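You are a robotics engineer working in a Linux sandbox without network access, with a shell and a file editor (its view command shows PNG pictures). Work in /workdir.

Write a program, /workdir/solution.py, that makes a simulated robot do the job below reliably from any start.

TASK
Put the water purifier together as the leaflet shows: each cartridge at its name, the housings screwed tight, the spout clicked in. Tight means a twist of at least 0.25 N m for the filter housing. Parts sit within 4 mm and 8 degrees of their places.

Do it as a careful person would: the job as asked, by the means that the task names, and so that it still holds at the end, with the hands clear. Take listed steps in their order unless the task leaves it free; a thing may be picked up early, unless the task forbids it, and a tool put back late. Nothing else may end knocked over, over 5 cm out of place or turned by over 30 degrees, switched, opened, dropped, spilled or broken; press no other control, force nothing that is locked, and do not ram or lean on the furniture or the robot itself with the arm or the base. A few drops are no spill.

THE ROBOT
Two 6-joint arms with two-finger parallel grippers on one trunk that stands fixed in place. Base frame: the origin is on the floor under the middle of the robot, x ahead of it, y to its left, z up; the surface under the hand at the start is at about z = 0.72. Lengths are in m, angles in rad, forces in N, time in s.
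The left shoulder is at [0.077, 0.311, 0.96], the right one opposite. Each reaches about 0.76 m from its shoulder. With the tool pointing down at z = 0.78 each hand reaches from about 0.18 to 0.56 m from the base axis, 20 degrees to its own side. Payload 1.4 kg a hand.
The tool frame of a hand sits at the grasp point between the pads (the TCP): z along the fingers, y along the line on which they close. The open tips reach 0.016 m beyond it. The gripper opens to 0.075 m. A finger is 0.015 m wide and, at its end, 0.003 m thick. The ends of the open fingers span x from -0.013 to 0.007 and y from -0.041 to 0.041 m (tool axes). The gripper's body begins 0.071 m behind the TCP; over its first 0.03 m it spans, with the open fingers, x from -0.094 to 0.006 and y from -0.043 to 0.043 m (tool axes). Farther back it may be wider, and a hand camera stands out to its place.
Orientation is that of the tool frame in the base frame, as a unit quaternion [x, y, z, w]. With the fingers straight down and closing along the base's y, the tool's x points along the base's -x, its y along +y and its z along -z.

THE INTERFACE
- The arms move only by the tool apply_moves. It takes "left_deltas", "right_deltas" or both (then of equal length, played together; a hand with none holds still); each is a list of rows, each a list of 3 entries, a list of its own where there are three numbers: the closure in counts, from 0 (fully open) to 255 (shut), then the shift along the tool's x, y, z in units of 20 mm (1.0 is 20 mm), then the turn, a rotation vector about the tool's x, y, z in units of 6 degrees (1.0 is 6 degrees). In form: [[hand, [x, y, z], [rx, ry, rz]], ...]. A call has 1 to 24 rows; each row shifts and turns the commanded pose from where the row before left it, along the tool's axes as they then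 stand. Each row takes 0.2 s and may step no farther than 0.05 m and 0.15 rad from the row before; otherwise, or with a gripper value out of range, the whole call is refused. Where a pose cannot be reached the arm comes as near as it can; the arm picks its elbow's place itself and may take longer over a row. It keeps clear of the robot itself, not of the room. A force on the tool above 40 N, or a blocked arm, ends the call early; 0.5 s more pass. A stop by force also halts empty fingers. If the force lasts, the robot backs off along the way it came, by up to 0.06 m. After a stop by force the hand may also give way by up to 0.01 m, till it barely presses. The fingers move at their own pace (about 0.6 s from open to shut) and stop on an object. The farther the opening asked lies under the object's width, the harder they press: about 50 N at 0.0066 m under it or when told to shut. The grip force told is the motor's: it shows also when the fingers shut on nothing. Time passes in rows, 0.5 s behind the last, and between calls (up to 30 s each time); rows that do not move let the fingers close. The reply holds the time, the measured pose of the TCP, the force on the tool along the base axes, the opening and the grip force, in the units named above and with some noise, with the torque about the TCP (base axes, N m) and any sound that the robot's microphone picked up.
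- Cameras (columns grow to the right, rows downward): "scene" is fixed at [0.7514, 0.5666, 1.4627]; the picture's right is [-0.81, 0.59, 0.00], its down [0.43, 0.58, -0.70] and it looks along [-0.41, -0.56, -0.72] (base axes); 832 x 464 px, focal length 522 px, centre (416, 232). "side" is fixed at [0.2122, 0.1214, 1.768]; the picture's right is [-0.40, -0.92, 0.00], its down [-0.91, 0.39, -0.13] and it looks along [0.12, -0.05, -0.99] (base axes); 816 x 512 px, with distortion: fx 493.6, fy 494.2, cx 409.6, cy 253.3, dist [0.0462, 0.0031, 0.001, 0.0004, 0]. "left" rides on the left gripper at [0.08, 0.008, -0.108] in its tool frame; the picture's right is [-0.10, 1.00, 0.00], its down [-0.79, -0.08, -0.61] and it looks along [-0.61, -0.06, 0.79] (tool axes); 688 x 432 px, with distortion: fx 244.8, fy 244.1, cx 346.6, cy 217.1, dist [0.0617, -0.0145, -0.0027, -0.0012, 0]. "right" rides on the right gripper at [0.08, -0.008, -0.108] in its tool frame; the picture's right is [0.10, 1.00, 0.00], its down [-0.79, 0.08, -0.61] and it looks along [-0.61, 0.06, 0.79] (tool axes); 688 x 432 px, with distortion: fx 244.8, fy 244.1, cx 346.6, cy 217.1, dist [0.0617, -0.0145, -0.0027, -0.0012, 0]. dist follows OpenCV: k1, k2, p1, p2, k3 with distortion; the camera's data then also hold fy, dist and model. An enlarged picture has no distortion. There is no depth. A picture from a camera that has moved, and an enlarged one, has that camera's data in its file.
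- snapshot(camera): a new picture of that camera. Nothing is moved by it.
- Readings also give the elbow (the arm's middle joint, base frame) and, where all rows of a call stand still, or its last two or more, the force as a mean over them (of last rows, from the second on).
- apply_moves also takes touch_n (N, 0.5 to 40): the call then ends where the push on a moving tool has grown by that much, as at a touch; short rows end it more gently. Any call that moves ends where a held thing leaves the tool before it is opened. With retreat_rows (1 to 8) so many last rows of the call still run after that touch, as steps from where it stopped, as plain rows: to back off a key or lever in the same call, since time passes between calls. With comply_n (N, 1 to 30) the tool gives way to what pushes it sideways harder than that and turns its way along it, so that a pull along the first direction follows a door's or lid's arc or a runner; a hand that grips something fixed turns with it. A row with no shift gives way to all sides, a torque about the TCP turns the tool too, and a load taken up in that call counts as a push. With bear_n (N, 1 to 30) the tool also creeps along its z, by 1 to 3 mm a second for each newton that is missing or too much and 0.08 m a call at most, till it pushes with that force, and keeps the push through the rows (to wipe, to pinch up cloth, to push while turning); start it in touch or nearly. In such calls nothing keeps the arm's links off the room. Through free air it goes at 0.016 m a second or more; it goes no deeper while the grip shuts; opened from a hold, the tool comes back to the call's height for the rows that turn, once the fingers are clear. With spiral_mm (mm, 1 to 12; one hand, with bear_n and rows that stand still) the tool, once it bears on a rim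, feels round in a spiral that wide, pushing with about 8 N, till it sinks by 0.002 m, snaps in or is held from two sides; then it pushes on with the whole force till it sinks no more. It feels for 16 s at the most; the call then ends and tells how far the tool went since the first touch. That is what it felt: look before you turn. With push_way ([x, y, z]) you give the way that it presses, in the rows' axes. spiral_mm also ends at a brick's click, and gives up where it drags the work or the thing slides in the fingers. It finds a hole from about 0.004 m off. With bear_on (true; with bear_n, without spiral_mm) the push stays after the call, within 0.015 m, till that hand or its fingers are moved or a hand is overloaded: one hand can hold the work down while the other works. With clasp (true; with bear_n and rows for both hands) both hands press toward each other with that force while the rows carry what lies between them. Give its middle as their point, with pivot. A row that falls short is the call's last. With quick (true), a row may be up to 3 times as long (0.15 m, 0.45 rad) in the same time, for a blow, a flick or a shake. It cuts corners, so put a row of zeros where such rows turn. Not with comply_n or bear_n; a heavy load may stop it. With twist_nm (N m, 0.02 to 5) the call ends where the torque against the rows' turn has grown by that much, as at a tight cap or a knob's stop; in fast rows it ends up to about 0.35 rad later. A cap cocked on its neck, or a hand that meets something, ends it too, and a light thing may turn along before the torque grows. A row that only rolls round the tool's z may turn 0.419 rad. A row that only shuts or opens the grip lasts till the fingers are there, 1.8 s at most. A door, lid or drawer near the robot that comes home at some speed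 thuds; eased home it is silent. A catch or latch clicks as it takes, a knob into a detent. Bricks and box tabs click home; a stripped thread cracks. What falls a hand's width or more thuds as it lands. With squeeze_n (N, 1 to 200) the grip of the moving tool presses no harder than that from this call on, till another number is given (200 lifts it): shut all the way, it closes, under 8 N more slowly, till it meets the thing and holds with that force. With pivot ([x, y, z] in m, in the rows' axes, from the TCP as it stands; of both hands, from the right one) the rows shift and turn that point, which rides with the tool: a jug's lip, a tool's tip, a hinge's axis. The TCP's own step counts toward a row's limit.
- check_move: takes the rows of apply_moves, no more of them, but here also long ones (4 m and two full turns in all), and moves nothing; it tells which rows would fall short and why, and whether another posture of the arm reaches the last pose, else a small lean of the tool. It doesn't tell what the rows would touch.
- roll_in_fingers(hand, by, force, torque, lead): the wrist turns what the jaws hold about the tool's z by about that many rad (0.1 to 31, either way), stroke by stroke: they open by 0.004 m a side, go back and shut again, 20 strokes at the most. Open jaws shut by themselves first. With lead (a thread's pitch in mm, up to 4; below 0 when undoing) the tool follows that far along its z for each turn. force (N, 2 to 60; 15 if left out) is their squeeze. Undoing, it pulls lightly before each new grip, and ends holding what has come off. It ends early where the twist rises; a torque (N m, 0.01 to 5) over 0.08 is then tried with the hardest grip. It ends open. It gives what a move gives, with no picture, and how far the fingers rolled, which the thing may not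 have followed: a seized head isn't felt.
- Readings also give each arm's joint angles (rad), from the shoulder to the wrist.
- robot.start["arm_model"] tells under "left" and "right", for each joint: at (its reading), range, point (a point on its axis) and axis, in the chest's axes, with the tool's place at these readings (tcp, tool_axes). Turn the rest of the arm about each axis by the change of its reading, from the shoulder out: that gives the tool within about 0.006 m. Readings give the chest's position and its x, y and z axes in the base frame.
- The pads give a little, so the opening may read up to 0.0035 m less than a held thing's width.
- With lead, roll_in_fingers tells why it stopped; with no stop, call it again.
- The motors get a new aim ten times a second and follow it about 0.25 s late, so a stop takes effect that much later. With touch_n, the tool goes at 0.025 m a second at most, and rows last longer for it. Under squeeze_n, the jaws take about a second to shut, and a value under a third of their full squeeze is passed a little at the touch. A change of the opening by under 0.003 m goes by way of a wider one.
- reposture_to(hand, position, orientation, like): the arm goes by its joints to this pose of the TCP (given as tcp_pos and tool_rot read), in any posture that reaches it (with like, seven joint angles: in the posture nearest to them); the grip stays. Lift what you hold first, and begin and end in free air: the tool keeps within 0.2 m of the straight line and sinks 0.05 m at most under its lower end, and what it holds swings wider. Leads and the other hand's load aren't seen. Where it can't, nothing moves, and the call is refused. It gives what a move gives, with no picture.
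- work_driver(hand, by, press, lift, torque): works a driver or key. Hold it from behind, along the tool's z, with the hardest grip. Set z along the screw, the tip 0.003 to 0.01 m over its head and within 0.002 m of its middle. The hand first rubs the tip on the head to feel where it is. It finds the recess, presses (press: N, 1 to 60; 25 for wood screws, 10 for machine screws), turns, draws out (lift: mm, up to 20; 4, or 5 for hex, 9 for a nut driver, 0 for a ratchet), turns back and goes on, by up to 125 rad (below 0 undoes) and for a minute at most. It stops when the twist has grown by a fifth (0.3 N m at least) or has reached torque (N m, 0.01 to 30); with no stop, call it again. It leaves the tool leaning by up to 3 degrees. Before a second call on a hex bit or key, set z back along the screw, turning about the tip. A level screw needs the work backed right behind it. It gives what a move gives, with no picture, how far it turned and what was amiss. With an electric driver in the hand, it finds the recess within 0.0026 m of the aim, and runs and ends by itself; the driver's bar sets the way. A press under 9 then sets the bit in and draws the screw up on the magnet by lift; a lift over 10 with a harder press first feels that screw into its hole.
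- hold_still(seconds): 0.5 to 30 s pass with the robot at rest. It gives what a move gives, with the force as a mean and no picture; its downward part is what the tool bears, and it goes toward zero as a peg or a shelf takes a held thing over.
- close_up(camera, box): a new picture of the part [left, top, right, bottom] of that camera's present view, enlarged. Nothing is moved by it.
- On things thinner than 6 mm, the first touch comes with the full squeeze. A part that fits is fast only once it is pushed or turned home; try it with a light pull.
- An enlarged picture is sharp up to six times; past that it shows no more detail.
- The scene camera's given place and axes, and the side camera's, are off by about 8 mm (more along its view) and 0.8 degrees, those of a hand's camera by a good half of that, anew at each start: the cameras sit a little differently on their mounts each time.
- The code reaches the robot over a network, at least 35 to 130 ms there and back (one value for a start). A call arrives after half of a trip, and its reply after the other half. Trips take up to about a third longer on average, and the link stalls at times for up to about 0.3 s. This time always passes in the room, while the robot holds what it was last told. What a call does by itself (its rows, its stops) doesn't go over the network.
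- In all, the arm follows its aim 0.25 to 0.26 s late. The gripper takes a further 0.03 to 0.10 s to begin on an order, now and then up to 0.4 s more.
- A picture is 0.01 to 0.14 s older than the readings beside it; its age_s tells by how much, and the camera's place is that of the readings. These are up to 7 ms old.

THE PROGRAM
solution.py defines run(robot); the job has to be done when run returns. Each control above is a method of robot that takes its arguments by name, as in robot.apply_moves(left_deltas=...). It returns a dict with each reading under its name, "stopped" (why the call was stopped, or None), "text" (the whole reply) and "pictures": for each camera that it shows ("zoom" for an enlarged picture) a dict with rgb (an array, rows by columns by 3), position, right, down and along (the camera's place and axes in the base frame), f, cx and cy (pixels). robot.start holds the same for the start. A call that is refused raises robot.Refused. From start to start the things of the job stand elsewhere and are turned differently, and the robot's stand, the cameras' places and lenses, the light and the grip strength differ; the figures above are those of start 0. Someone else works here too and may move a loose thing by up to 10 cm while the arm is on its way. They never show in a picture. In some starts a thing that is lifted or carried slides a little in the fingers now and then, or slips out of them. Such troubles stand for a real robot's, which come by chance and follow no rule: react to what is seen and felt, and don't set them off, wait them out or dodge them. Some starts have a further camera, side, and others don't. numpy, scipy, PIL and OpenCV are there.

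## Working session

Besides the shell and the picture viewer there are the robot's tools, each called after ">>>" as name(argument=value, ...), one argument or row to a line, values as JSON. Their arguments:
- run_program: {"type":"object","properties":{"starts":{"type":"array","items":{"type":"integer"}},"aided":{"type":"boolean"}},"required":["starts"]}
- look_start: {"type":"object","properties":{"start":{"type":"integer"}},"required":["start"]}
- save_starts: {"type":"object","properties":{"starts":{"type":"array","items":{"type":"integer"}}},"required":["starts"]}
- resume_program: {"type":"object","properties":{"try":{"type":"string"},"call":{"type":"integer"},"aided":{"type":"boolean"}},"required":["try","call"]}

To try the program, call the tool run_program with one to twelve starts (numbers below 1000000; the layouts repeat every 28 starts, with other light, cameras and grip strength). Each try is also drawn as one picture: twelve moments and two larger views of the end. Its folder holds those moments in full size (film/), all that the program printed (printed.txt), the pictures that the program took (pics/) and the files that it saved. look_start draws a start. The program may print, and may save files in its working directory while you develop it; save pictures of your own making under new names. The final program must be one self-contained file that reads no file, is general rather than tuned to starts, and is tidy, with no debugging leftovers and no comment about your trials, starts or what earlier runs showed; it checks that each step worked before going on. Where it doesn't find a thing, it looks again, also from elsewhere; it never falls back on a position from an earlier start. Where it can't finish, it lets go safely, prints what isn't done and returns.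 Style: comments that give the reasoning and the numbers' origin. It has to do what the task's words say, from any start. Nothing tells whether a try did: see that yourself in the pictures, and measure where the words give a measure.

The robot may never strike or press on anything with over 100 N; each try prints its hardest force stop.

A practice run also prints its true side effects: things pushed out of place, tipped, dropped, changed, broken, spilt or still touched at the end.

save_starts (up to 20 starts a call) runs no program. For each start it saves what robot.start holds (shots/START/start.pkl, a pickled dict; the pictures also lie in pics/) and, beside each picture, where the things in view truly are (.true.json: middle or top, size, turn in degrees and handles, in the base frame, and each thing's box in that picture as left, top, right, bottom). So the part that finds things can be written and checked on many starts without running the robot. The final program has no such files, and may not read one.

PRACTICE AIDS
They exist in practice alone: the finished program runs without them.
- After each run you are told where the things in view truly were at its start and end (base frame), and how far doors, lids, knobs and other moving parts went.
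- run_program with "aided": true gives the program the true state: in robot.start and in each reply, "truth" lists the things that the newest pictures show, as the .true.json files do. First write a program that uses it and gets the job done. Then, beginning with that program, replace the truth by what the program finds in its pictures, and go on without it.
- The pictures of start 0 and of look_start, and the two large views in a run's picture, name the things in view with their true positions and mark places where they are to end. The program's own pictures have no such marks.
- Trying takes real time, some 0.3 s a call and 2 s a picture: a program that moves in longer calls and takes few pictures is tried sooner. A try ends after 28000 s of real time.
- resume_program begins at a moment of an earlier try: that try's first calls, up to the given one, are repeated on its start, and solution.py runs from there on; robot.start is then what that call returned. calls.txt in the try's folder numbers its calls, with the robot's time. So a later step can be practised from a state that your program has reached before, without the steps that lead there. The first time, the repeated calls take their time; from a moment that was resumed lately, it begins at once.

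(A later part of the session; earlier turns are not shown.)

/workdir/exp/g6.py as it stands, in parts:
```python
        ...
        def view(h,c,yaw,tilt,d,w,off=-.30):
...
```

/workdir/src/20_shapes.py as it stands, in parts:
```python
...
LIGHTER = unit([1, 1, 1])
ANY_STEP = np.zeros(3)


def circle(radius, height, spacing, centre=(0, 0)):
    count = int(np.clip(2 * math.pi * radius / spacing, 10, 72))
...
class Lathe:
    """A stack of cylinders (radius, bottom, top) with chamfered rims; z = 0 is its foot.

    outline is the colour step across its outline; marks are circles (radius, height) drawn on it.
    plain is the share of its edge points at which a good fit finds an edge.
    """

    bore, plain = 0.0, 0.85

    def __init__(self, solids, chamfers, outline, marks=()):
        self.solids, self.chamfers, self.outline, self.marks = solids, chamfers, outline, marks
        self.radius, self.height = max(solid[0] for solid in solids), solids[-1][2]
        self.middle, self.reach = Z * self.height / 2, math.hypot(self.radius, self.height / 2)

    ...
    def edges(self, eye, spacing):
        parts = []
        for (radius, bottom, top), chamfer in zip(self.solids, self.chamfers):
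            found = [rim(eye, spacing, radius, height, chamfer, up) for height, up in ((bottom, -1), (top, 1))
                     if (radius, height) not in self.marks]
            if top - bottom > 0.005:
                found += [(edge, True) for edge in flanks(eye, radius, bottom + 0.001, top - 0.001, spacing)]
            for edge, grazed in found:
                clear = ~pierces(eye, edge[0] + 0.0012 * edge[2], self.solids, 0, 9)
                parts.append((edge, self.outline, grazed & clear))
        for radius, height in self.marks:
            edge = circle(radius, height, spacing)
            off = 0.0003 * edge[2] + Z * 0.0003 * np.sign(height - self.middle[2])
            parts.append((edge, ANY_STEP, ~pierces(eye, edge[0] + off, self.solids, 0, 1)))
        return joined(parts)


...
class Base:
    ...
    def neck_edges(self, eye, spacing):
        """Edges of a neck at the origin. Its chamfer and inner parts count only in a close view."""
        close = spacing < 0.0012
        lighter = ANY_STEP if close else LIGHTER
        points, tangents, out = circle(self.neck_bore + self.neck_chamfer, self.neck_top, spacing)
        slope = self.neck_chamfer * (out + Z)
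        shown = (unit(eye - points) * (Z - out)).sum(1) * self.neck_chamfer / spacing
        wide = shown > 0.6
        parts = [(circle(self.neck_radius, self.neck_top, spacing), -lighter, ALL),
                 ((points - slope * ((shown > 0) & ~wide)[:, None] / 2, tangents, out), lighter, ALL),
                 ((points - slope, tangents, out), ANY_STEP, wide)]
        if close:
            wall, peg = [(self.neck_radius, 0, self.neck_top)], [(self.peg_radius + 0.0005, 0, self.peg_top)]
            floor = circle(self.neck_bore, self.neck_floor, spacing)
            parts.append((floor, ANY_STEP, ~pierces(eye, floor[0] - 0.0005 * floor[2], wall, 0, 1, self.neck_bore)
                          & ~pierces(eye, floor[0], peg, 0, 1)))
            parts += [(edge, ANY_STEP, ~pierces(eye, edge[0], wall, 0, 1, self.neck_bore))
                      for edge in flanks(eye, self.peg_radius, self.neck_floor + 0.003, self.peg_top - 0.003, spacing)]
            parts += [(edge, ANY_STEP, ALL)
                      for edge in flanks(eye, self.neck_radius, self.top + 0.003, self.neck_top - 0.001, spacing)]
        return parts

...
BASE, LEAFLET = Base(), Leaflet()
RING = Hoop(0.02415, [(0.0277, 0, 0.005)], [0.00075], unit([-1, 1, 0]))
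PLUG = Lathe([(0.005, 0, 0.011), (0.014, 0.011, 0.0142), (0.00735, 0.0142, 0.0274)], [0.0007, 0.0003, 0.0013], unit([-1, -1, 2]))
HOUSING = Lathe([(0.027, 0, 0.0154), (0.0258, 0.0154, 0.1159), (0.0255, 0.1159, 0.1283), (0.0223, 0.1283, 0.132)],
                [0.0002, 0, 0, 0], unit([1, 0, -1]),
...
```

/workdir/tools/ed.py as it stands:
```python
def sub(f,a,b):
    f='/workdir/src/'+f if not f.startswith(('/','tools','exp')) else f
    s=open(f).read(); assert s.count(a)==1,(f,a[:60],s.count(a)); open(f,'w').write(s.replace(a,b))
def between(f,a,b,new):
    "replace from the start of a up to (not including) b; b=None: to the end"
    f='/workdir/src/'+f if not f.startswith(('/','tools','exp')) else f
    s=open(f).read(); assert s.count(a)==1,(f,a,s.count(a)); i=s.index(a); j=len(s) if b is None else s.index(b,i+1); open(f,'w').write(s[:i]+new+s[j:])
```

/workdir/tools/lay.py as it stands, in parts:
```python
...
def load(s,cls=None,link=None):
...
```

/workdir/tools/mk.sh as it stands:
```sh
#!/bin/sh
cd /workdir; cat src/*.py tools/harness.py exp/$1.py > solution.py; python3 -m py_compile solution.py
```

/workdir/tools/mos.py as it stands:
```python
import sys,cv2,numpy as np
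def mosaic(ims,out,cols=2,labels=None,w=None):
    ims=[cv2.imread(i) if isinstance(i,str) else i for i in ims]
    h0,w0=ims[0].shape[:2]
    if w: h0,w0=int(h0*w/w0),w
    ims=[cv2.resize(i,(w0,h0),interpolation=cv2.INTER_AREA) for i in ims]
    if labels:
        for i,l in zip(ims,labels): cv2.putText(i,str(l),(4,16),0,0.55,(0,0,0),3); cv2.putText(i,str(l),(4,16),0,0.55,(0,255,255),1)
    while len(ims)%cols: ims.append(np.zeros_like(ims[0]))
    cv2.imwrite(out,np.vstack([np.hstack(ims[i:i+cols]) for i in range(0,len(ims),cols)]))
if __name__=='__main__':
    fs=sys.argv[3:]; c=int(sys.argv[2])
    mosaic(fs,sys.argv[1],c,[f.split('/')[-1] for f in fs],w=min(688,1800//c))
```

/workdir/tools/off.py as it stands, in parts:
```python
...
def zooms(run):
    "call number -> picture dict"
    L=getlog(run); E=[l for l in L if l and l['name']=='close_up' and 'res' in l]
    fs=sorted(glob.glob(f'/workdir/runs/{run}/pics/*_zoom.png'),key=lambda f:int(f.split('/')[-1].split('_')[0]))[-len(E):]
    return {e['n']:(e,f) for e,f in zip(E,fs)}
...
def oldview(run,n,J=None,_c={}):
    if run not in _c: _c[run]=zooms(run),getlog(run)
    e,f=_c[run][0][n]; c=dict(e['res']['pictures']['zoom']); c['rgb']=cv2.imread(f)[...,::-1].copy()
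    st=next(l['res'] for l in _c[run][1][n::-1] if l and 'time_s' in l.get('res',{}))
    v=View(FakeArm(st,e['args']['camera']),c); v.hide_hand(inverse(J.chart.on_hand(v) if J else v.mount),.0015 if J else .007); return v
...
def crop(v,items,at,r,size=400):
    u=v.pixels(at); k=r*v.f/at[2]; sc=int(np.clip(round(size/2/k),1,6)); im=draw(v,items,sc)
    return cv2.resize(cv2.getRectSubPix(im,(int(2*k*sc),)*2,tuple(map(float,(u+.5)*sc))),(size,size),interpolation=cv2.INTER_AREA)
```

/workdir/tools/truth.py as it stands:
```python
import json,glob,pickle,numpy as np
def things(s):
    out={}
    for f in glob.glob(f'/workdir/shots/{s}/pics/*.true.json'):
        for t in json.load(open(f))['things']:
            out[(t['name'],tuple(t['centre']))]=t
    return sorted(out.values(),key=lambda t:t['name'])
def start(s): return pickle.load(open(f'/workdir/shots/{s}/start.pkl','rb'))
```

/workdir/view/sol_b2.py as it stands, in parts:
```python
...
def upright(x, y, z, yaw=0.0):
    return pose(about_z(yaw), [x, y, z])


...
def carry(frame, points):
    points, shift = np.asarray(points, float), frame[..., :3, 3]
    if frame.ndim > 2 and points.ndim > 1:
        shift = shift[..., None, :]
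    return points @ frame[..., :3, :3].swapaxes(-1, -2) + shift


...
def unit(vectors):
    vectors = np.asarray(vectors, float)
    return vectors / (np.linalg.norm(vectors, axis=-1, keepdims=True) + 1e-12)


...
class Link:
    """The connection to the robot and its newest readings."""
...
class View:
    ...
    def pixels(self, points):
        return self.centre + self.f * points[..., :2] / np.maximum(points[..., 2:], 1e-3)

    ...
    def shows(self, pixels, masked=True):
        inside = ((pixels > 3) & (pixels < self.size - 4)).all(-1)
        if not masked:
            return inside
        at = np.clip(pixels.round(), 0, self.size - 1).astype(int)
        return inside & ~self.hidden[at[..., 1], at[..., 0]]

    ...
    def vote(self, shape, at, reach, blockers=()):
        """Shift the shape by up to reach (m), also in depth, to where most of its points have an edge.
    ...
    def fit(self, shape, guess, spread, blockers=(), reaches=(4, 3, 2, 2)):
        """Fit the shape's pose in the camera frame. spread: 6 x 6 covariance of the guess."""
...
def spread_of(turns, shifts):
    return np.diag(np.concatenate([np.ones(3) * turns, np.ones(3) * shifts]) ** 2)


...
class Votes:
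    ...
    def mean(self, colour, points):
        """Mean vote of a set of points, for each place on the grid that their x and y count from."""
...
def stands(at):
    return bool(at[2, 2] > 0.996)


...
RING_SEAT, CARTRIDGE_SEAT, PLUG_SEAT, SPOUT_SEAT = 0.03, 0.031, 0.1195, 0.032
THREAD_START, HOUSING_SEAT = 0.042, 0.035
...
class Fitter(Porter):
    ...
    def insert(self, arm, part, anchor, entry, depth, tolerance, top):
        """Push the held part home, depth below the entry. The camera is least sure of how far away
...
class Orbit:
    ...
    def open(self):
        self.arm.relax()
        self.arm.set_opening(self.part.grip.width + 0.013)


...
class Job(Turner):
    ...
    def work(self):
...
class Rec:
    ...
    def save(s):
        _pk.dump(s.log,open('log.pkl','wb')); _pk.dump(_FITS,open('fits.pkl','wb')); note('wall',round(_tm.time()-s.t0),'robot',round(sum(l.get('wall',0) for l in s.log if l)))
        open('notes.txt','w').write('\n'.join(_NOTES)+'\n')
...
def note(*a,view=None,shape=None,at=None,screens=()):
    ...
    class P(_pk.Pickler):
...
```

View /workdir/view/a.png

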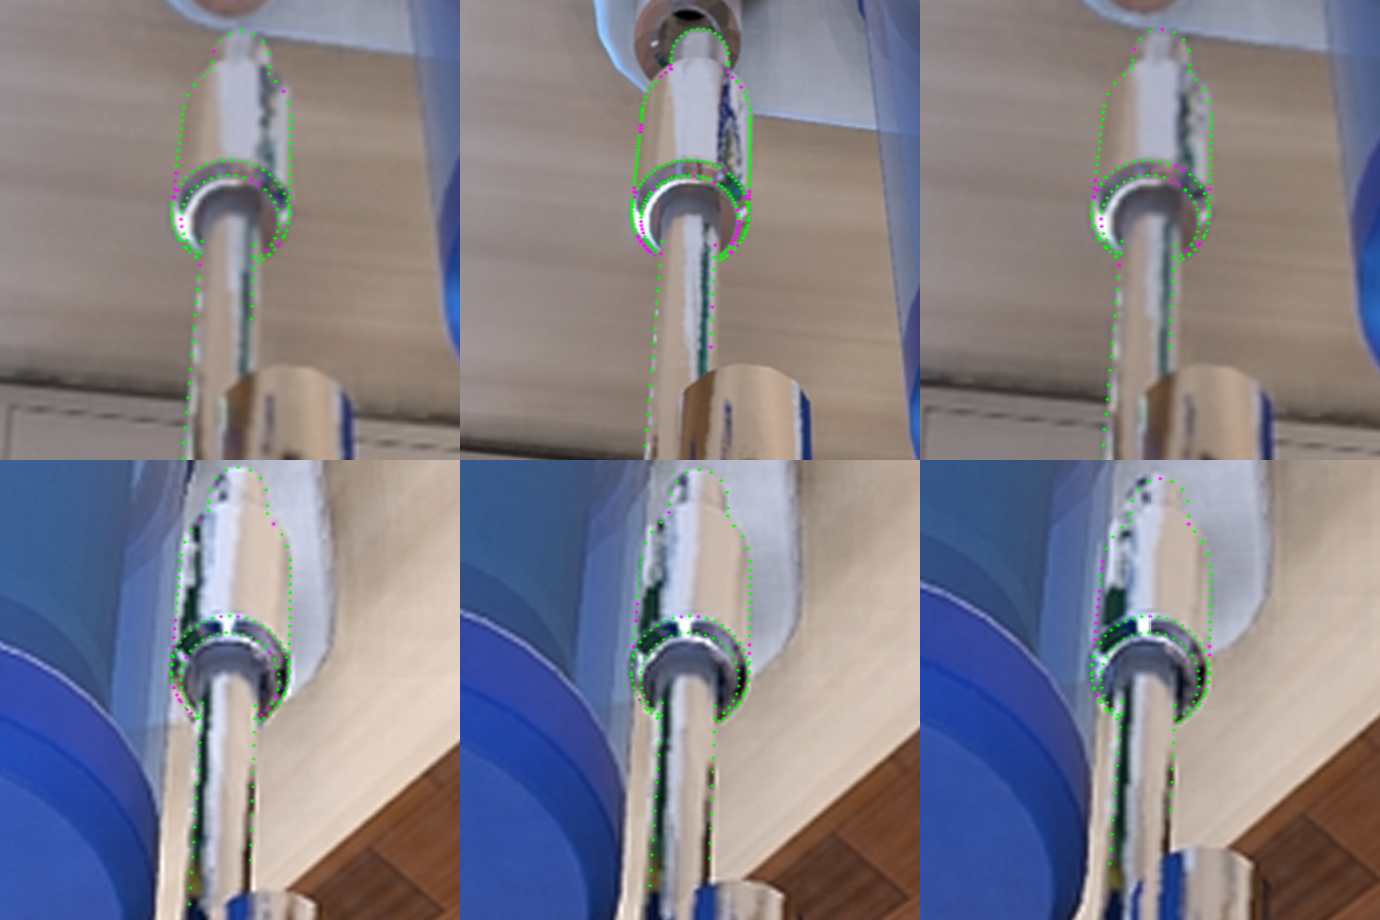

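```bash
cd /workdir; export OMP_NUM_THREADS=1; cat > tools/b3.py <<'EOF'
exec(open('/workdir/tools/off.py').read())
args=(PLUG.solids,PLUG.chamfers,PLUG.outline)
V={'old':Lathe(*args),'mark':Lathe(*args,[(0.00605,0.0274)]),'mark2':Lathe(*args,[(0.00605,0.0274),(0.00735,0.0261)])}
V['mark3']=Lathe(*args,[(0.00605,0.0274),(0.00735,0.0274)])
ims=[];R=[]
for run in ('026_start5','026_start6','026_start0','026_start11'):
    F=pickle.load(open(f'runs/{run}/fits.pkl','rb')); Zs=zooms(run); last=-99
    for n,t,at in F:
        if 'end plug' in t and n in Zs and n>150 and (n>last+25 or n==397) and at[2,3]<.3 and ('None' not in t or n==397):
            v=oldview(run,n)
            if not v.shows(v.pixels(at[:3,3]),False): continue
            last=n; out=[]
            for k,sh in V.items():
                f=v.fit(sh,v.vote(sh,at,.002),spread_of(.03,.002)); out.append(f.support if f else 0)
                if k=='mark' and f and len(ims)<18: ims.append(crop(v,[(sh,f.pose)],carry(f.pose,sh.middle),.022,230))
            print(run,n,t.split()[1],round(v.f/at[2,3]),np.array(out)); R.append(out)
print(np.mean(R,0),np.min(R,0))
ims+=[ims[0]*0]*(-len(ims)%6)
cv2.imwrite('view/a.png',np.vstack([np.hstack(ims[k:k+6]) for k in range(0,len(ims),6)]))
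EOF
python3 tools/b3.py
```

```text
026_start5 240 observe 3889 [0.91 0.88 0.88 0.7 ]
026_start5 266 held 4667 [0.95 0.95 0.95 0.95]
026_start5 295 observe 6137 [0.85 0.89 0.91 0.79]
026_start5 328 held 4500 [0.89 0.89 0.89 0.89]
026_start5 365 observe 4053 [0.86 0.84 0.81 0.71]
026_start5 391 held 4727 [0.9 0.9 0.9 0.9]
026_start5 397 observe 6021 [0.8  0.89 0.91 0.8 ]
026_start5 495 observe 3788 [1.   0.85 0.81 0.71]
026_start5 526 observe 5746 [0.78 0.78 0.78 0.72]
026_start6 215 observe 4414 [0.93 0.94 0.87 0.75]
026_start6 243 observe 6220 [0.83 0.88 0.88 0.75]
026_start6 269 observe 5958 [0.91 0.91 0.94 0.75]
026_start6 297 observe 3904 [0.71 0.7  0.64 0.66]
026_start0 211 observe 4137 [0.89 0.87 0.83 0.66]
026_start0 258 observe 4482 [0.94 0.9  0.86 0.71]
026_start0 288 observe 4342 [0.95 0.94 0.93 0.74]
026_start0 315 held 4714 [0.89 0.89 0.89 0.89]
026_start0 403 observe 3804 [0.62 0.61 0.55 0.63]
026_start11 223 observe 3985 [0.93 0.92 0.88 0.74]
026_start11 253 held 4777 [0.91 0.91 0.91 0.91]
026_start11 533 observe 2474 [0.   0.   0.05 0.03]
[0.83 0.83 0.81 0.73] [0.   0.   0.05 0.03]
```

View /workdir/view/a.png

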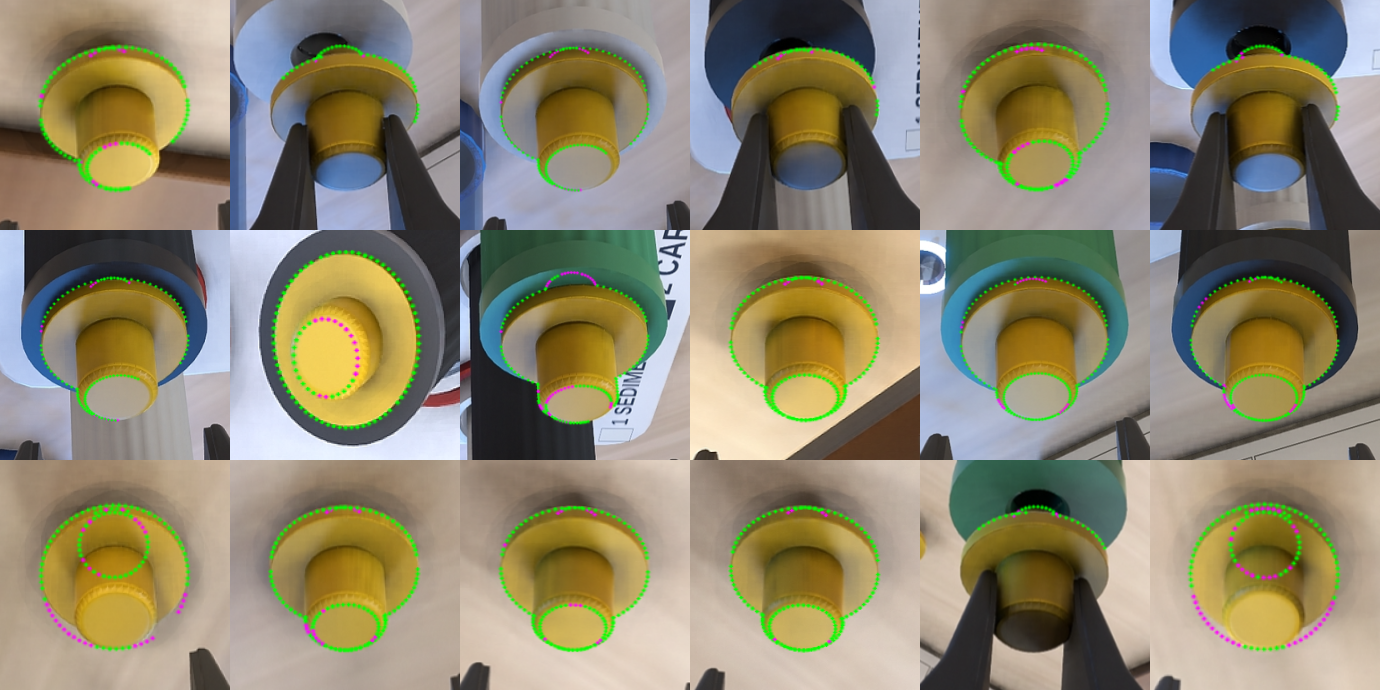

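```bash
cd /workdir; export OMP_NUM_THREADS=1; python3 - <<'EOF'
import sys; sys.path.insert(0,'/workdir/tools')
from ed import *
f='20_shapes.py'
sub(f,'''marks are circles (radius, height) drawn on it.
    plain is''','''marks are circles (radius, height) drawn on it,
    details those that show only in a close view. plain is''')
sub(f,'''close view. plain is the share of its edge points at which a good fit finds an edge.''','''close view. plain is the share of its edge points at which a
    good fit finds an edge.''')
sub(f,'''outline, marks=()):
        self.solids, self.chamfers, self.outline, self.marks = solids, chamfers, outline, marks
''','''outline, marks=(), details=()):
        self.solids, self.chamfers, self.outline, self.marks, self.details = solids, chamfers, outline, marks, details
''')
sub(f,"        for radius, height in self.marks:\n","        for radius, height in [*self.marks, *self.details * (spacing < CLOSE)]:\n")
sub(f,"close = spacing < 0.0012","close = spacing < CLOSE")
sub(f,"ANY_STEP = np.zeros(3)\n","ANY_STEP = np.zeros(3)\n# Edge points lie four pixels apart; a view is close if that is less than this (m).\nCLOSE = 0.0012\n")
sub(f,"[0.0007, 0.0003, 0.0013], unit([-1, -1, 2]))","[0.0007, 0.0003, 0.0013],\n             unit([-1, -1, 2]), details=[(0.00605, 0.0274)])")
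EOF
cat > exp/full.py <<'EOF'
class Cap(BaseException): pass
def guarded(robot,body,wall=3600,troubles=6):
    import traceback
    robot=Rec(robot); J=Job(Link(robot)); P=Job.persist; C=Link.call
    def persist(s,step,*a):
        try: return P(s,step,*a)
        finally: robot.save()
    def call(s,name,**k):
        if _tm.time()-robot.t0>wall or sum(' TROUBLE ' in t for t in _NOTES)>troubles: raise Cap()
        return C(s,name,**k)
    Job.persist=persist; Link.call=call
    try: body(J)
    except Cap: note('CAP'); print('CAP')
    except Exception: note('CRASH',traceback.format_exc()); print(traceback.format_exc())
    finally: robot.save(); print('time',J.link.readings['time_s'],'calls',len(robot.log),_NOTES[-1],'cpu',round(_tm.process_time()))
def run(robot): guarded(robot,Job.work)
EOF
sed '$d' exp/full.py > exp/short.py; cat >> exp/short.py <<'EOF'
def short(J):
    def steps():
        if not J.base.mark: return []
        S=[]; lying=lambda p:p.mark and not stands(p.mark.pose); seat=lambda n,h:upright(*BASE.necks[n],h)
        cs=[n for n in range(3) if lying(J.cartridges[n])]; ps=[p for p in J.plugs if lying(p)][:1]; hs=[p for p in J.housings if lying(p)][:2]
        if ps and not cs: cs=[2]
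        S+=[('cart %d'%n,J.install,J.cartridges[n:n+1],seat(n,CARTRIDGE_SEAT),J.put_cartridge) for n in cs]
        S+=[('plug',J.install,[p],seat(cs[0],PLUG_SEAT),J.put_plug) for p in ps]
        S+=[('housing',J.install,[p] if hs else J.housings,seat(2-k,THREAD_START),J.put_housing) for k,p in enumerate(hs or [0])]
        if not hs and not cs: S.append(('tighten',J.tighten,seat(2,THREAD_START)))
        st=upright(*BASE.socket,SPOUT_SEAT)
        return S+[("spout",J.install,[J.spout],st,J.put_spout),("swivel",J.swivel,st)]
    J.steps=steps; J.work()
def run(robot): guarded(robot,short,1700,3)
EOF
tools/mk.sh short; python3 tools/b3.py | tail -1
```

```text
[0.83 0.83 0.81 0.73] [0.   0.   0.05 0.03]
```

>>> run_program(
  starts=[0,1,2,3,4,5,7,8,10,12],
  aided=true,
)

```text
start 0: the program ran to its end; ended at 1020 s after 724 calls; force stops 0; side effects: wf spout is still touched; picture: runs/028_start0/film.png
truly, at the start (base frame, m): purifier base middle [0.357, -0.06, 0.745], turned 26.0 degrees; seal ring middle [0.363, 0.251, 0.738], turned -95.0 degrees; sediment cartridge middle [0.405, 0.445, 0.77], turned -48.0 degrees; end plug middle [0.236, 0.099, 0.733], turned -8.0 degrees; seal ring middle [0.453, 0.243, 0.738], turned -95.0 degrees; carbon cartridge middle [0.482, 0.387, 0.778], turned -22.0 degrees; end plug middle [0.568, 0.024, 0.733], turned -44.0 degrees; seal ring middle [0.542, 0.235, 0.738], turned -95.0 degrees; mineral cartridge middle [0.265, 0.344, 0.77], turned -43.0 degrees; end plug middle [0.477, 0.115, 0.733], turned -111.0 degrees; filter housing middle [0.33, -0.253, 0.794], turned -94.0 degrees; filter housing middle [0.435, -0.271, 0.794], turned -74.0 degrees; filter housing middle [0.592, -0.192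, 0.786], turned -177.0 degrees; purifier spout middle [0.315, -0.342, 0.834], turned -94.0 degrees; housing board middle [0.417, -0.299, 0.736], turned -94.0 degrees; side rail middle [0.44, 0.611, 0.742], turned 0.0 degrees
truly, at the end (base frame, m): purifier base middle [0.349, -0.049, 0.745], turned 18.0 degrees; seal ring middle [0.363, 0.251, 0.738], turned -95.0 degrees; sediment cartridge middle [0.405, 0.445, 0.77], turned -48.0 degrees; end plug middle [0.236, 0.099, 0.733], turned -8.0 degrees; seal ring middle [0.453, 0.243, 0.738], turned -95.0 degrees; carbon cartridge middle [0.482, 0.387, 0.778], turned -22.0 degrees; end plug middle [0.568, 0.024, 0.733], turned -44.0 degrees; seal ring middle [0.542, 0.235, 0.738], turned -95.0 degrees; mineral cartridge middle [0.265, 0.344, 0.77], turned -43.0 degrees; end plug middle [0.477, 0.115, 0.733], turned -111.0 degrees; filter housing middle [0.33, -0.253, 0.794], turned -94.0 degrees; filter housing middle [0.413, -0.019, 0.821], turned -9.0 degrees; filter housing middle [0.592, -0.192, 0.786], turned -177.0 degrees; purifier spout middle [0.445, -0.01, 0.88], turned -18.0 degrees; water purifier leaflet middle [0.736, 0.088, 0.853], turned -96.0 degrees; cartridge board middle [0.458, 0.307, 0.731], turned -95.0 degrees
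Mishap: the spout does not go in.
Mishap: the base is not where it was.
Mishap: the base is not where it was.
Mishap: the spout does not go in.
CAP
time 1020.0 calls 725 724 wall 1526 robot 1303 cpu 105

start 1: the program ran to its end; ended at 468 s after 260 calls; force stops 0; side effects: none; picture: runs/028_start1/film.png
truly, at the start (base frame, m): purifier base middle [0.313, -0.122, 0.745], turned 1.0 degrees; seal ring middle [0.282, 0.12, 0.738], turned -94.0 degrees; sediment cartridge middle [0.398, 0.22, 0.778], turned -99.0 degrees; end plug middle [0.257, -0.016, 0.733], turned 59.0 degrees; seal ring middle [0.372, 0.113, 0.738], turned -94.0 degrees; carbon cartridge middle [0.505, 0.259, 0.778], turned 142.0 degrees; end plug middle [0.535, -0.03, 0.733], turned -144.0 degrees; seal ring middle [0.462, 0.107, 0.738], turned -94.0 degrees; mineral cartridge middle [0.316, 0.35, 0.737], turned -1.0 degrees; end plug middle [0.466, 0.028, 0.733], turned -45.0 degrees; filter housing middle [0.401, -0.262, 0.786], turned 102.0 degrees; filter housing middle [0.45, -0.362, 0.794], turned -76.0 degrees; filter housing middle [0.68, -0.405, 0.746], turned 102.0 degrees; purifier spout middle [0.36, -0.492, 0.834], turned -82.0 degrees; side rail middle [0.39, 0.511, 0.742], turned 0.0 degrees; side rail middle [0.39, 0.565, 0.742], turned 0.0 degrees
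truly, at the end (base frame, m): purifier base middle [0.313, -0.122, 0.745], turned 1.0 degrees; seal ring middle [0.282, 0.12, 0.738], turned -94.0 degrees; sediment cartridge middle [0.398, 0.22, 0.778], turned -99.0 degrees; end plug middle [0.257, -0.016, 0.733], turned 59.0 degrees; seal ring middle [0.372, 0.113, 0.738], turned -94.0 degrees; carbon cartridge middle [0.505, 0.259, 0.778], turned 142.0 degrees; end plug middle [0.535, -0.03, 0.733], turned -144.0 degrees; seal ring middle [0.462, 0.107, 0.738], turned -94.0 degrees; mineral cartridge middle [0.383, -0.113, 0.8], turned -125.0 degrees; end plug middle [0.466, 0.028, 0.733], turned -45.0 degrees; filter housing middle [0.401, -0.262, 0.786], turned 102.0 degrees; filter housing middle [0.383, -0.112, 0.828], turned -51.0 degrees; filter housing middle [0.534, -0.113, 0.786], turned -176.0 degrees; purifier spout middle [0.433, -0.113, 0.853], turned -3.0 degrees; side rail middle [0.39, 0.511, 0.742], turned 0.0 degrees; housing board middle [0.45, -0.428, 0.736], turned -82.0 degrees
Mishap: the housing is not where it was.
The purifier is put together.
time 468.3 calls 261 260 wall 800 robot 528 cpu 115

start 2: the program ran to its end; ended at 280 s after 124 calls; force stops 0; side effects: wf plug1 is still touched; picture: runs/028_start2/film.png
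truly, at the start (base frame, m): purifier base middle [0.397, 0.007, 0.745], turned 171.0 degrees; seal ring middle [0.416, 0.167, 0.738], turned -87.0 degrees; sediment cartridge middle [0.431, 0.314, 0.778], turned 100.0 degrees; end plug middle [0.616, 0.066, 0.733], turned -156.0 degrees; seal ring middle [0.506, 0.172, 0.738], turned -87.0 degrees; carbon cartridge middle [0.53, 0.41, 0.737], turned 89.0 degrees; end plug middle [0.585, -0.037, 0.733], turned 176.0 degrees; seal ring middle [0.596, 0.177, 0.738], turned -87.0 degrees; mineral cartridge middle [0.316, 0.308, 0.77], turned -180.0 degrees; end plug middle [0.357, 0.25, 0.733], turned -67.0 degrees; filter housing middle [0.353, -0.241, 0.786], turned -175.0 degrees; filter housing middle [0.456, -0.163, 0.786], turned 38.0 degrees; filter housing middle [0.612, -0.398, 0.794], turned 23.0 degrees; purifier spout middle [0.387, -0.46, 0.834], turned -106.0 degrees; post cap middle [0.355, 0.632, 0.737], turned -90.0 degrees; corner post middle [0.355, 0.695, 0.793], turned -90.0 degrees
truly, at the end (base frame, m): purifier base middle [0.397, 0.007, 0.745], turned 171.0 degrees; seal ring middle [0.416, 0.167, 0.738], turned -87.0 degrees; sediment cartridge middle [0.431, 0.314, 0.778], turned 100.0 degrees; end plug middle [0.616, 0.066, 0.733], turned -156.0 degrees; seal ring middle [0.506, 0.172, 0.738], turned -87.0 degrees; carbon cartridge middle [0.409, -0.003, 0.8], turned -51.0 degrees; end plug middle [0.41, -0.004, 0.879], turned -161.0 degrees; seal ring middle [0.596, 0.177, 0.738], turned -87.0 degrees; mineral cartridge middle [0.316, 0.308, 0.77], turned -180.0 degrees; end plug middle [0.357, 0.25, 0.733], turned -67.0 degrees; filter housing middle [0.353, -0.241, 0.786],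 turned -175.0 degrees; filter housing middle [0.456, -0.163, 0.786], turned 38.0 degrees; filter housing middle [0.612, -0.398, 0.794], turned 23.0 degrees; purifier spout middle [0.387, -0.46, 0.834], turned -106.0 degrees; cartridge board middle [0.503, 0.236, 0.731], turned -87.0 degrees; side rail middle [0.49, 0.511, 0.742], turned 0.0 degrees
Mishap: no hand can take the end plug to its place.
Mishap: no hand can take the end plug to its place.
Traceback (most recent call last):
  File "solution.py", line 2746, in guarded
    try: body(J)
         ~~~~^^^
  File "solution.py", line 2762, in short
    J.steps=steps; J.work()
                   ~~~~~~^^
  File "solution.py", line 2666, in work
    self.persist(*to_do[0][1:])
    ~~~~~~~~~~~~^^^^^^^^^^^^^^^
  File "solution.py", line 2740, in persist
    try: return P(s,step,*a)
                ~^^^^^^^^^^^
  File "solution.py", line 2638, in persist
    return step(*arguments)
  File "solution.py", line 2438, in install
    put(first or loose, seat)
    ~~~^^^^^^^^^^^^^^^^^^^^^^
  File "solution.py", line 2377, in put_plug
    host = min(self.cartridges, key=lambda one: length((one.seat - seat)[:2, 3]))
  File "solution.py", line 2377, in <lambda>
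    host = min(self.cartridges, key=lambda one: length((one.seat - seat)[:2, 3]))
                                                        ~~~~~~~~~^~~~~~
TypeError: unsupported operand type(s) for -: 'NoneType' and 'float'

time 279.7 calls 125 124 wall 485 robot 291 cpu 73

start 3: the program ran to its end; ended at 203 s after 90 calls; force stops 0; side effects: wf plug0 is still touched; picture: runs/028_start3/film.png
truly, at the start (base frame, m): purifier base middle [0.469, 0.001, 0.745], turned 171.0 degrees; seal ring middle [0.38, 0.242, 0.738], turned -91.0 degrees; sediment cartridge middle [0.472, 0.367, 0.778], turned -91.0 degrees; end plug middle [0.323, 0.126, 0.733], turned -11.0 degrees; seal ring middle [0.47, 0.241, 0.738], turned -91.0 degrees; carbon cartridge middle [0.55, 0.399, 0.778], turned -26.0 degrees; end plug middle [0.58, 0.154, 0.733], turned 16.0 degrees; seal ring middle [0.56, 0.239, 0.738], turned -91.0 degrees; mineral cartridge middle [0.448, 0.46, 0.77], turned 74.0 degrees; end plug middle [0.319, 0.284, 0.733], turned 157.0 degrees; filter housing middle [0.41, -0.155, 0.786], turned 44.0 degrees; filter housing middle [0.521, -0.355, 0.794], turned 72.0 degrees; filter housing middle [0.593, -0.129, 0.747], turned -61.0 degrees; purifier spout middle [0.361, -0.351, 0.834], turned -103.0 degrees; housing board middle [0.467, -0.324, 0.736], turned -103.0 degrees; side rail middle [0.49, 0.611, 0.742], turned 0.0 degrees
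truly, at the end (base frame, m): purifier base middle [0.469, 0.001, 0.745], turned 171.0 degrees; seal ring middle [0.38, 0.242, 0.738], turned -91.0 degrees; sediment cartridge middle [0.472, 0.367, 0.778], turned -91.0 degrees; end plug middle [0.397, 0.007, 0.883], turned -19.0 degrees; seal ring middle [0.47, 0.241, 0.738], turned -91.0 degrees; carbon cartridge middle [0.55, 0.399, 0.778], turned -26.0 degrees; end plug middle [0.58, 0.154, 0.733], turned 16.0 degrees; seal ring middle [0.56, 0.239, 0.738], turned -91.0 degrees; mineral cartridge middle [0.398, 0.005, 0.8], turned 21.0 degrees; end plug middle [0.319, 0.284, 0.733], turned 157.0 degrees; filter housing middle [0.41, -0.155, 0.786], turned 44.0 degrees; filter housing middle [0.521, -0.355, 0.794], turned 72.0 degrees; filter housing middle [0.593, -0.129, 0.747], turned -61.0 degrees; purifier spout middle [0.361, -0.351, 0.834], turned -103.0 degrees; housing board middle [0.467, -0.324, 0.736], turned -103.0 degrees; cartridge board middle [0.471, 0.305, 0.731], turned -91.0 degrees
Mishap: no hand can take the end plug to its place.
Mishap: no hand can take the end plug to its place.
Traceback (most recent call last):
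  File "solution.py", line 2746, in guarded
    try: body(J)
         ~~~~^^^
  File "solution.py", line 2762, in short
    J.steps=steps; J.work()
                   ~~~~~~^^
  File "solution.py", line 2666, in work
    self.persist(*to_do[0][1:])
    ~~~~~~~~~~~~^^^^^^^^^^^^^^^
  File "solution.py", line 2740, in persist
    try: return P(s,step,*a)
                ~^^^^^^^^^^^
  File "solution.py", line 2638, in persist
    return step(*arguments)
  File "solution.py", line 2438, in install
    put(first or loose, seat)
    ~~~^^^^^^^^^^^^^^^^^^^^^^
  File "solution.py", line 2377, in put_plug
    host = min(self.cartridges, key=lambda one: length((one.seat - seat)[:2, 3]))
  File "solution.py", line 2377, in <lambda>
    host = min(self.cartridges, key=lambda one: length((one.seat - seat)[:2, 3]))
                                                        ~~~~~~~~~^~~~~~
TypeError: unsupported operand type(s) for -: 'NoneType' and 'float'

time 202.1 calls 91 90 wall 434 robot 211 cpu 72

start 4: the program ran to its end; ended at 206 s after 88 calls; force stops 0; side effects: wf plug2 is still touched; picture: runs/028_start4/film.png
truly, at the start (base frame, m): purifier base middle [0.45, -0.127, 0.745], turned -91.0 degrees; seal ring middle [0.343, 0.083, 0.738], turned -91.0 degrees; sediment cartridge middle [0.428, 0.186, 0.778], turned -70.0 degrees; end plug middle [0.354, 0.293, 0.733], turned -92.0 degrees; seal ring middle [0.433, 0.082, 0.738], turned -91.0 degrees; carbon cartridge middle [0.499, 0.302, 0.77], turned -178.0 degrees; end plug middle [0.57, -0.051, 0.733], turned 9.0 degrees; seal ring middle [0.523, 0.081, 0.738], turned -91.0 degrees; mineral cartridge middle [0.278, 0.261, 0.77], turned -99.0 degrees; end plug middle [0.538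, 0.263, 0.733], turned -176.0 degrees; filter housing middle [0.278, -0.313, 0.786], turned -33.0 degrees; filter housing middle [0.344, -0.315, 0.747], turned -165.0 degrees; filter housing middle [0.582, -0.223, 0.786], turned -41.0 degrees; purifier spout middle [0.284, -0.545, 0.834], turned -78.0 degrees; corner post middle [0.305, 0.645, 0.793], turned -90.0 degrees; post cap middle [0.305, 0.582, 0.737], turned -90.0 degrees
truly, at the end (base frame, m): purifier base middle [0.45, -0.127, 0.745], turned -91.0 degrees; seal ring middle [0.343, 0.083, 0.738], turned -91.0 degrees; sediment cartridge middle [0.428, 0.186, 0.778], turned -70.0 degrees; end plug middle [0.354, 0.293, 0.733], turned -92.0 degrees; seal ring middle [0.433, 0.082, 0.738], turned -91.0 degrees; carbon cartridge middle [0.499, 0.302, 0.77], turned -178.0 degrees; end plug middle [0.57, -0.051, 0.733], turned 9.0 degrees; seal ring middle [0.523, 0.081, 0.738], turned -91.0 degrees; mineral cartridge middle [0.456, -0.197, 0.8], turned -165.0 degrees; end plug middle [0.454, -0.198, 0.882], turned 111.0 degrees; filter housing middle [0.278, -0.313, 0.786], turned -33.0 degrees; filter housing middle [0.344, -0.315, 0.747], turned -165.0 degrees; filter housing middle [0.582, -0.223, 0.786], turned -41.0 degrees; purifier spout middle [0.284, -0.545, 0.834], turned -78.0 degrees; side rail middle [0.44, 0.461, 0.742], turned 0.0 degrees; side rail middle [0.44, 0.515, 0.742], turned 0.0 degrees
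Traceback (most recent call last):
  File "solution.py", line 2746, in guarded
    try: body(J)
         ~~~~^^^
  File "solution.py", line 2762, in short
    J.steps=steps; J.work()
                   ~~~~~~^^
  File "solution.py", line 2666, in work
    self.persist(*to_do[0][1:])
    ~~~~~~~~~~~~^^^^^^^^^^^^^^^
  File "solution.py", line 2740, in persist
    try: return P(s,step,*a)
                ~^^^^^^^^^^^
  File "solution.py", line 2638, in persist
    return step(*arguments)
  File "solution.py", line 2438, in install
    put(first or loose, seat)
    ~~~^^^^^^^^^^^^^^^^^^^^^^
  File "solution.py", line 2377, in put_plug
    host = min(self.cartridges, key=lambda one: length((one.seat - seat)[:2, 3]))
  File "solution.py", line 2377, in <lambda>
    host = min(self.cartridges, key=lambda one: length((one.seat - seat)[:2, 3]))
                                                        ~~~~~~~~~^~~~~~
TypeError: unsupported operand type(s) for -: 'NoneType' and 'float'

time 205.2 calls 89 88 wall 415 robot 202 cpu 62

start 5: the program ran to its end; ended at 531 s after 288 calls; force stops 0; side effects: none; picture: runs/028_start5/film.png
truly, at the start (base frame, m): purifier base middle [0.414, 0.045, 0.745], turned 143.0 degrees; seal ring middle [0.385, 0.256, 0.738], turned -90.0 degrees; sediment cartridge middle [0.512, 0.471, 0.77], turned -132.0 degrees; end plug middle [0.294, 0.228, 0.733], turned 30.0 degrees; seal ring middle [0.475, 0.256, 0.738], turned -90.0 degrees; carbon cartridge middle [0.648, 0.392, 0.77], turned 80.0 degrees; end plug middle [0.319, 0.379, 0.733], turned -89.0 degrees; seal ring middle [0.565, 0.256, 0.738], turned -90.0 degrees; mineral cartridge middle [0.382, 0.448, 0.77], turned 28.0 degrees; end plug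 middle [0.599, 0.097, 0.733], turned 68.0 degrees; filter housing middle [0.358, -0.156, 0.786], turned 76.0 degrees; filter housing middle [0.449, -0.321, 0.794], turned 160.0 degrees; filter housing middle [0.559, -0.155, 0.786], turned 36.0 degrees; purifier spout middle [0.364, -0.35, 0.834], turned -106.0 degrees; post cap middle [0.355, 0.732, 0.737], turned -90.0 degrees; corner post middle [0.355, 0.795, 0.793], turned -90.0 degrees
truly, at the end (base frame, m): purifier base middle [0.414, 0.045, 0.745], turned 143.0 degrees; seal ring middle [0.385, 0.256, 0.738], turned -90.0 degrees; sediment cartridge middle [0.512, 0.471, 0.77], turned -132.0 degrees; end plug middle [0.294, 0.228, 0.733], turned 30.0 degrees; seal ring middle [0.475, 0.256, 0.738], turned -90.0 degrees; carbon cartridge middle [0.648, 0.392, 0.77], turned 80.0 degrees; end plug middle [0.319, 0.379, 0.733], turned -89.0 degrees; seal ring middle [0.565, 0.256, 0.738], turned -90.0 degrees; mineral cartridge middle [0.382, 0.448, 0.77], turned 28.0 degrees; end plug middle [0.599, 0.097, 0.733], turned 68.0 degrees; filter housing middle [0.353, 0.081, 0.821], turned 96.0 degrees; filter housing middle [0.449, -0.321, 0.794], turned 160.0 degrees; filter housing middle [0.559, -0.155, 0.786], turned 36.0 degrees; purifier spout middle [0.315, 0.116, 0.853], turned 143.0 degrees; housing board middle [0.472, -0.329, 0.736], turned -106.0 degrees; cartridge board middle [0.475, 0.32, 0.731], turned -90.0 degrees
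Mishap: the spout does not go in.
The purifier is put together.
time 530.6 calls 289 288 wall 864 robot 655 cpu 66

start 7: the program ran to its end; ended at 339 s after 155 calls; force stops 0; side effects: wf plug1 is still touched; picture: runs/028_start7/film.png
truly, at the start (base frame, m): purifier base middle [0.405, -0.059, 0.745], turned -93.0 degrees; seal ring middle [0.287, 0.155, 0.738], turned -90.0 degrees; sediment cartridge middle [0.344, 0.377, 0.77], turned -95.0 degrees; end plug middle [0.251, -0.056, 0.733], turned -115.0 degrees; seal ring middle [0.375, 0.156, 0.738], turned -90.0 degrees; carbon cartridge middle [0.502, 0.309, 0.778], turned 40.0 degrees; end plug middle [0.208, 0.014, 0.732], turned 129.0 degrees; seal ring middle [0.465, 0.156, 0.738], turned -90.0 degrees; mineral cartridge middle [0.221, 0.074, 0.738], turned 82.0 degrees; end plug middle [0.383, 0.254, 0.741], turned 70.0 degrees; filter housing middle [0.269, -0.331, 0.794], turned -134.0 degrees; filter housing middle [0.392, -0.302, 0.794], turned 141.0 degrees; filter housing middle [0.5, -0.372, 0.794], turned 89.0 degrees; purifier spout middle [0.297, -0.447, 0.834], turned -84.0 degrees; cartridge board middle [0.375, 0.22, 0.731], turned -90.0 degrees; housing board middle [0.389, -0.387, 0.736], turned -84.0 degrees
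truly, at the end (base frame, m): purifier base middle [0.405, -0.059, 0.745], turned -93.0 degrees; seal ring middle [0.287, 0.155, 0.738], turned -90.0 degrees; sediment cartridge middle [0.344, 0.377, 0.77], turned -95.0 degrees; end plug middle [0.251, -0.056, 0.733], turned -115.0 degrees; seal ring middle [0.375, 0.156, 0.738], turned -90.0 degrees; carbon cartridge middle [0.502, 0.309, 0.778], turned 40.0 degrees; end plug middle [0.404, -0.128, 0.886], turned 107.0 degrees; seal ring middle [0.465, 0.156, 0.738], turned -90.0 degrees; mineral cartridge middle [0.409, -0.13, 0.8], turned 77.0 degrees; end plug middle [0.383, 0.254, 0.741], turned 70.0 degrees; filter housing middle [0.269, -0.331, 0.794], turned -134.0 degrees; filter housing middle [0.392, -0.302, 0.794], turned 141.0 degrees; filter housing middle [0.5, -0.372, 0.794], turned 89.0 degrees; purifier spout middle [0.297, -0.447, 0.834], turned -84.0 degrees; water purifier leaflet middle [0.656, -0.012, 0.853], turned -84.0 degrees; side rail middle [0.39, 0.511, 0.742], turned 0.0 degrees
Mishap: the mineral cartridge has slipped in the fingers.
Mishap: the mineral cartridge is not where it was.
Traceback (most recent call last):
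  File "solution.py", line 2746, in guarded
    try: body(J)
         ~~~~^^^
  File "solution.py", line 2762, in short
    J.steps=steps; J.work()
                   ~~~~~~^^
  File "solution.py", line 2666, in work
    self.persist(*to_do[0][1:])
    ~~~~~~~~~~~~^^^^^^^^^^^^^^^
  File "solution.py", line 2740, in persist
    try: return P(s,step,*a)
                ~^^^^^^^^^^^
  File "solution.py", line 2638, in persist
    return step(*arguments)
  File "solution.py", line 2438, in install
    put(first or loose, seat)
    ~~~^^^^^^^^^^^^^^^^^^^^^^
  File "solution.py", line 2377, in put_plug
    host = min(self.cartridges, key=lambda one: length((one.seat - seat)[:2, 3]))
  File "solution.py", line 2377, in <lambda>
    host = min(self.cartridges, key=lambda one: length((one.seat - seat)[:2, 3]))
                                                        ~~~~~~~~~^~~~~~
TypeError: unsupported operand type(s) for -: 'NoneType' and 'float'

time 338.6 calls 156 155 wall 591 robot 379 cpu 87

start 8: the program ran to its end; ended at 493 s after 295 calls; force stops 0; side effects: none; picture: runs/028_start8/film.png
truly, at the start (base frame, m): purifier base middle [0.405, 0.089, 0.745], turned -84.0 degrees; seal ring middle [0.321, 0.305, 0.738], turned -91.0 degrees; sediment cartridge middle [0.375, 0.503, 0.77], turned 87.0 degrees; end plug middle [0.283, 0.034, 0.733], turned -169.0 degrees; seal ring middle [0.411, 0.304, 0.738], turned -91.0 degrees; carbon cartridge middle [0.388, 0.404, 0.778], turned 56.0 degrees; end plug middle [0.59, 0.073, 0.733], turned 121.0 degrees; seal ring middle [0.501, 0.304, 0.738], turned -91.0 degrees; mineral cartridge middle [0.328, 0.409, 0.778], turned 8.0 degrees; end plug middle [0.483, 0.526, 0.733], turned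 -83.0 degrees; filter housing middle [0.342, -0.249, 0.794], turned -171.0 degrees; filter housing middle [0.484, -0.125, 0.747], turned 176.0 degrees; filter housing middle [0.546, -0.107, 0.747], turned -8.0 degrees; purifier spout middle [0.348, -0.322, 0.834], turned -95.0 degrees; cartridge board middle [0.411, 0.368, 0.731], turned -91.0 degrees; housing board middle [0.45, -0.281, 0.736], turned -95.0 degrees
truly, at the end (base frame, m): purifier base middle [0.406, 0.089, 0.745], turned -84.0 degrees; seal ring middle [0.321, 0.305, 0.738], turned -91.0 degrees; sediment cartridge middle [0.375, 0.503, 0.77], turned 87.0 degrees; end plug middle [0.283, 0.034, 0.733], turned -169.0 degrees; seal ring middle [0.411, 0.304, 0.738], turned -91.0 degrees; carbon cartridge middle [0.388, 0.404, 0.778], turned 56.0 degrees; end plug middle [0.59, 0.073, 0.733], turned 121.0 degrees; seal ring middle [0.501, 0.304, 0.738], turned -91.0 degrees; mineral cartridge middle [0.328, 0.409, 0.778], turned 8.0 degrees; end plug middle [0.483, 0.526, 0.733], turned -83.0 degrees; filter housing middle [0.342, -0.249, 0.794], turned -171.0 degrees; filter housing middle [0.412, 0.104, 0.828], turned -59.0 degrees; filter housing middle [0.42, 0.02, 0.828], turned -91.0 degrees; purifier spout middle [0.424, -0.031, 0.853], turned -85.0 degrees; cartridge board middle [0.411, 0.368, 0.731], turned -91.0 degrees; tea packet middle [0.43, -0.54, 0.731], turned -82.0 degrees
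The purifier is put together.
time 493.2 calls 296 295 wall 813 robot 576 cpu 87

start 10: the program ran to its end; ended at 591 s after 317 calls; force stops 0; side effects: none; picture: runs/028_start10/film.png
truly, at the start (base frame, m): purifier base middle [0.379, 0.083, 0.745], turned -34.0 degrees; seal ring middle [0.335, 0.306, 0.738], turned -90.0 degrees; sediment cartridge middle [0.451, 0.455, 0.778], turned -132.0 degrees; end plug middle [0.568, 0.381, 0.733], turned -98.0 degrees; seal ring middle [0.425, 0.306, 0.738], turned -90.0 degrees; carbon cartridge middle [0.513, 0.514, 0.77], turned 88.0 degrees; end plug middle [0.237, 0.25, 0.733], turned 53.0 degrees; seal ring middle [0.515, 0.306, 0.738], turned -90.0 degrees; mineral cartridge middle [0.221, 0.421, 0.737], turned 85.0 degrees; end plug middle [0.605, 0.319, 0.733], turned -3.0 degrees; filter housing middle [0.276, -0.076, 0.746], turned -179.0 degrees; filter housing middle [0.414, -0.292, 0.794], turned 18.0 degrees; filter housing middle [0.57, -0.13, 0.746], turned -5.0 degrees; purifier spout middle [0.273, -0.305, 0.834], turned -102.0 degrees; housing board middle [0.379, -0.275, 0.736], turned -101.0 degrees; tea packet middle [0.43, -0.54, 0.731], turned -82.0 degrees
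truly, at the end (base frame, m): purifier base middle [0.379, 0.084, 0.745], turned -34.0 degrees; seal ring middle [0.335, 0.306, 0.738], turned -90.0 degrees; sediment cartridge middle [0.451, 0.455, 0.778], turned -132.0 degrees; end plug middle [0.568, 0.381, 0.733], turned -98.0 degrees; seal ring middle [0.425, 0.306, 0.738], turned -90.0 degrees; carbon cartridge middle [0.513, 0.514, 0.77], turned 88.0 degrees; end plug middle [0.237, 0.25, 0.733], turned 53.0 degrees; seal ring middle [0.515, 0.306, 0.738], turned -90.0 degrees; mineral cartridge middle [0.441, 0.051, 0.8], turned 10.0 degrees; end plug middle [0.605, 0.319, 0.733], turned -3.0 degrees; filter housing middle [0.442, 0.051, 0.828], turned -15.0 degrees; filter housing middle [0.413, -0.293, 0.794], turned 18.0 degrees; filter housing middle [0.372, 0.098, 0.828], turned 122.0 degrees; purifier spout middle [0.482, 0.019, 0.853], turned -34.0 degrees; cartridge board middle [0.425, 0.37, 0.731], turned -90.0 degrees; housing board middle [0.379, -0.275, 0.736], turned -101.0 degrees
Mishap: the base is not where it was.
Mishap: the base is not where it was.
The purifier is put together.
time 590.6 calls 318 317 wall 937 robot 679 cpu 104

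start 12: the program ran to its end; ended at 511 s after 269 calls; force stops 1, the hardest at 40 N; side effects: none; picture: runs/028_start12/film.png
truly, at the start (base frame, m): purifier base middle [0.52, -0.121, 0.745], turned -98.0 degrees; seal ring middle [0.357, 0.12, 0.738], turned -93.0 degrees; sediment cartridge middle [0.531, 0.352, 0.738], turned -91.0 degrees; end plug middle [0.377, -0.011, 0.733], turned -82.0 degrees; seal ring middle [0.447, 0.115, 0.738], turned -93.0 degrees; carbon cartridge middle [0.569, 0.261, 0.778], turned -102.0 degrees; end plug middle [0.634, 0.152, 0.733], turned -119.0 degrees; seal ring middle [0.536, 0.11, 0.738], turned -93.0 degrees; mineral cartridge middle [0.332, 0.35, 0.77], turned -170.0 degrees; end plug middle [0.394, 0.295, 0.733], turned 10.0 degrees; filter housing middle [0.364, -0.208, 0.746], turned 173.0 degrees; filter housing middle [0.408, -0.436, 0.794], turned 170.0 degrees; filter housing middle [0.654, -0.439, 0.747], turned 65.0 degrees; purifier spout middle [0.315, -0.434, 0.834], turned -114.0 degrees; post cap middle [0.355, 0.632, 0.737], turned -90.0 degrees; corner post middle [0.355, 0.695, 0.793], turned -90.0 degrees
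truly, at the end (base frame, m): purifier base middle [0.52, -0.121, 0.745], turned -98.0 degrees; seal ring middle [0.357, 0.12, 0.738], turned -93.0 degrees; sediment cartridge middle [0.543, -0.026, 0.8], turned -165.0 degrees; end plug middle [0.377, -0.011, 0.733], turned -82.0 degrees; seal ring middle [0.447, 0.115, 0.738], turned -93.0 degrees; carbon cartridge middle [0.569, 0.261, 0.778], turned -102.0 degrees; end plug middle [0.634, 0.152, 0.733], turned -119.0 degrees; seal ring middle [0.536, 0.11, 0.738], turned -93.0 degrees; mineral cartridge middle [0.332, 0.35, 0.77], turned -170.0 degrees; end plug middle [0.394, 0.295, 0.733], turned 10.0 degrees; filter housing middle [0.518, -0.192, 0.828], turned 144.0 degrees; filter housing middle [0.408, -0.436, 0.794], turned 169.0 degrees; filter housing middle [0.53, -0.109, 0.828], turned 59.0 degrees; purifier spout middle [0.509, -0.244, 0.853], turned -96.0 degrees; housing board middle [0.425, -0.428, 0.736], turned -114.0 degrees; side rail middle [0.49, 0.511, 0.742], turned 0.0 degrees
Mishap: stopped in row 2 (left hand): the force on the tool passed its limit at 40 N (the readings are from after the stop); the commanded pose is now the measured one.
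Mishap: stopped in row 4 (right hand): the held thing left the tool; the commanded pose is now the measured one.
The purifier is put together.
time 510.8 calls 270 269 wall 840 robot 588 cpu 102
```

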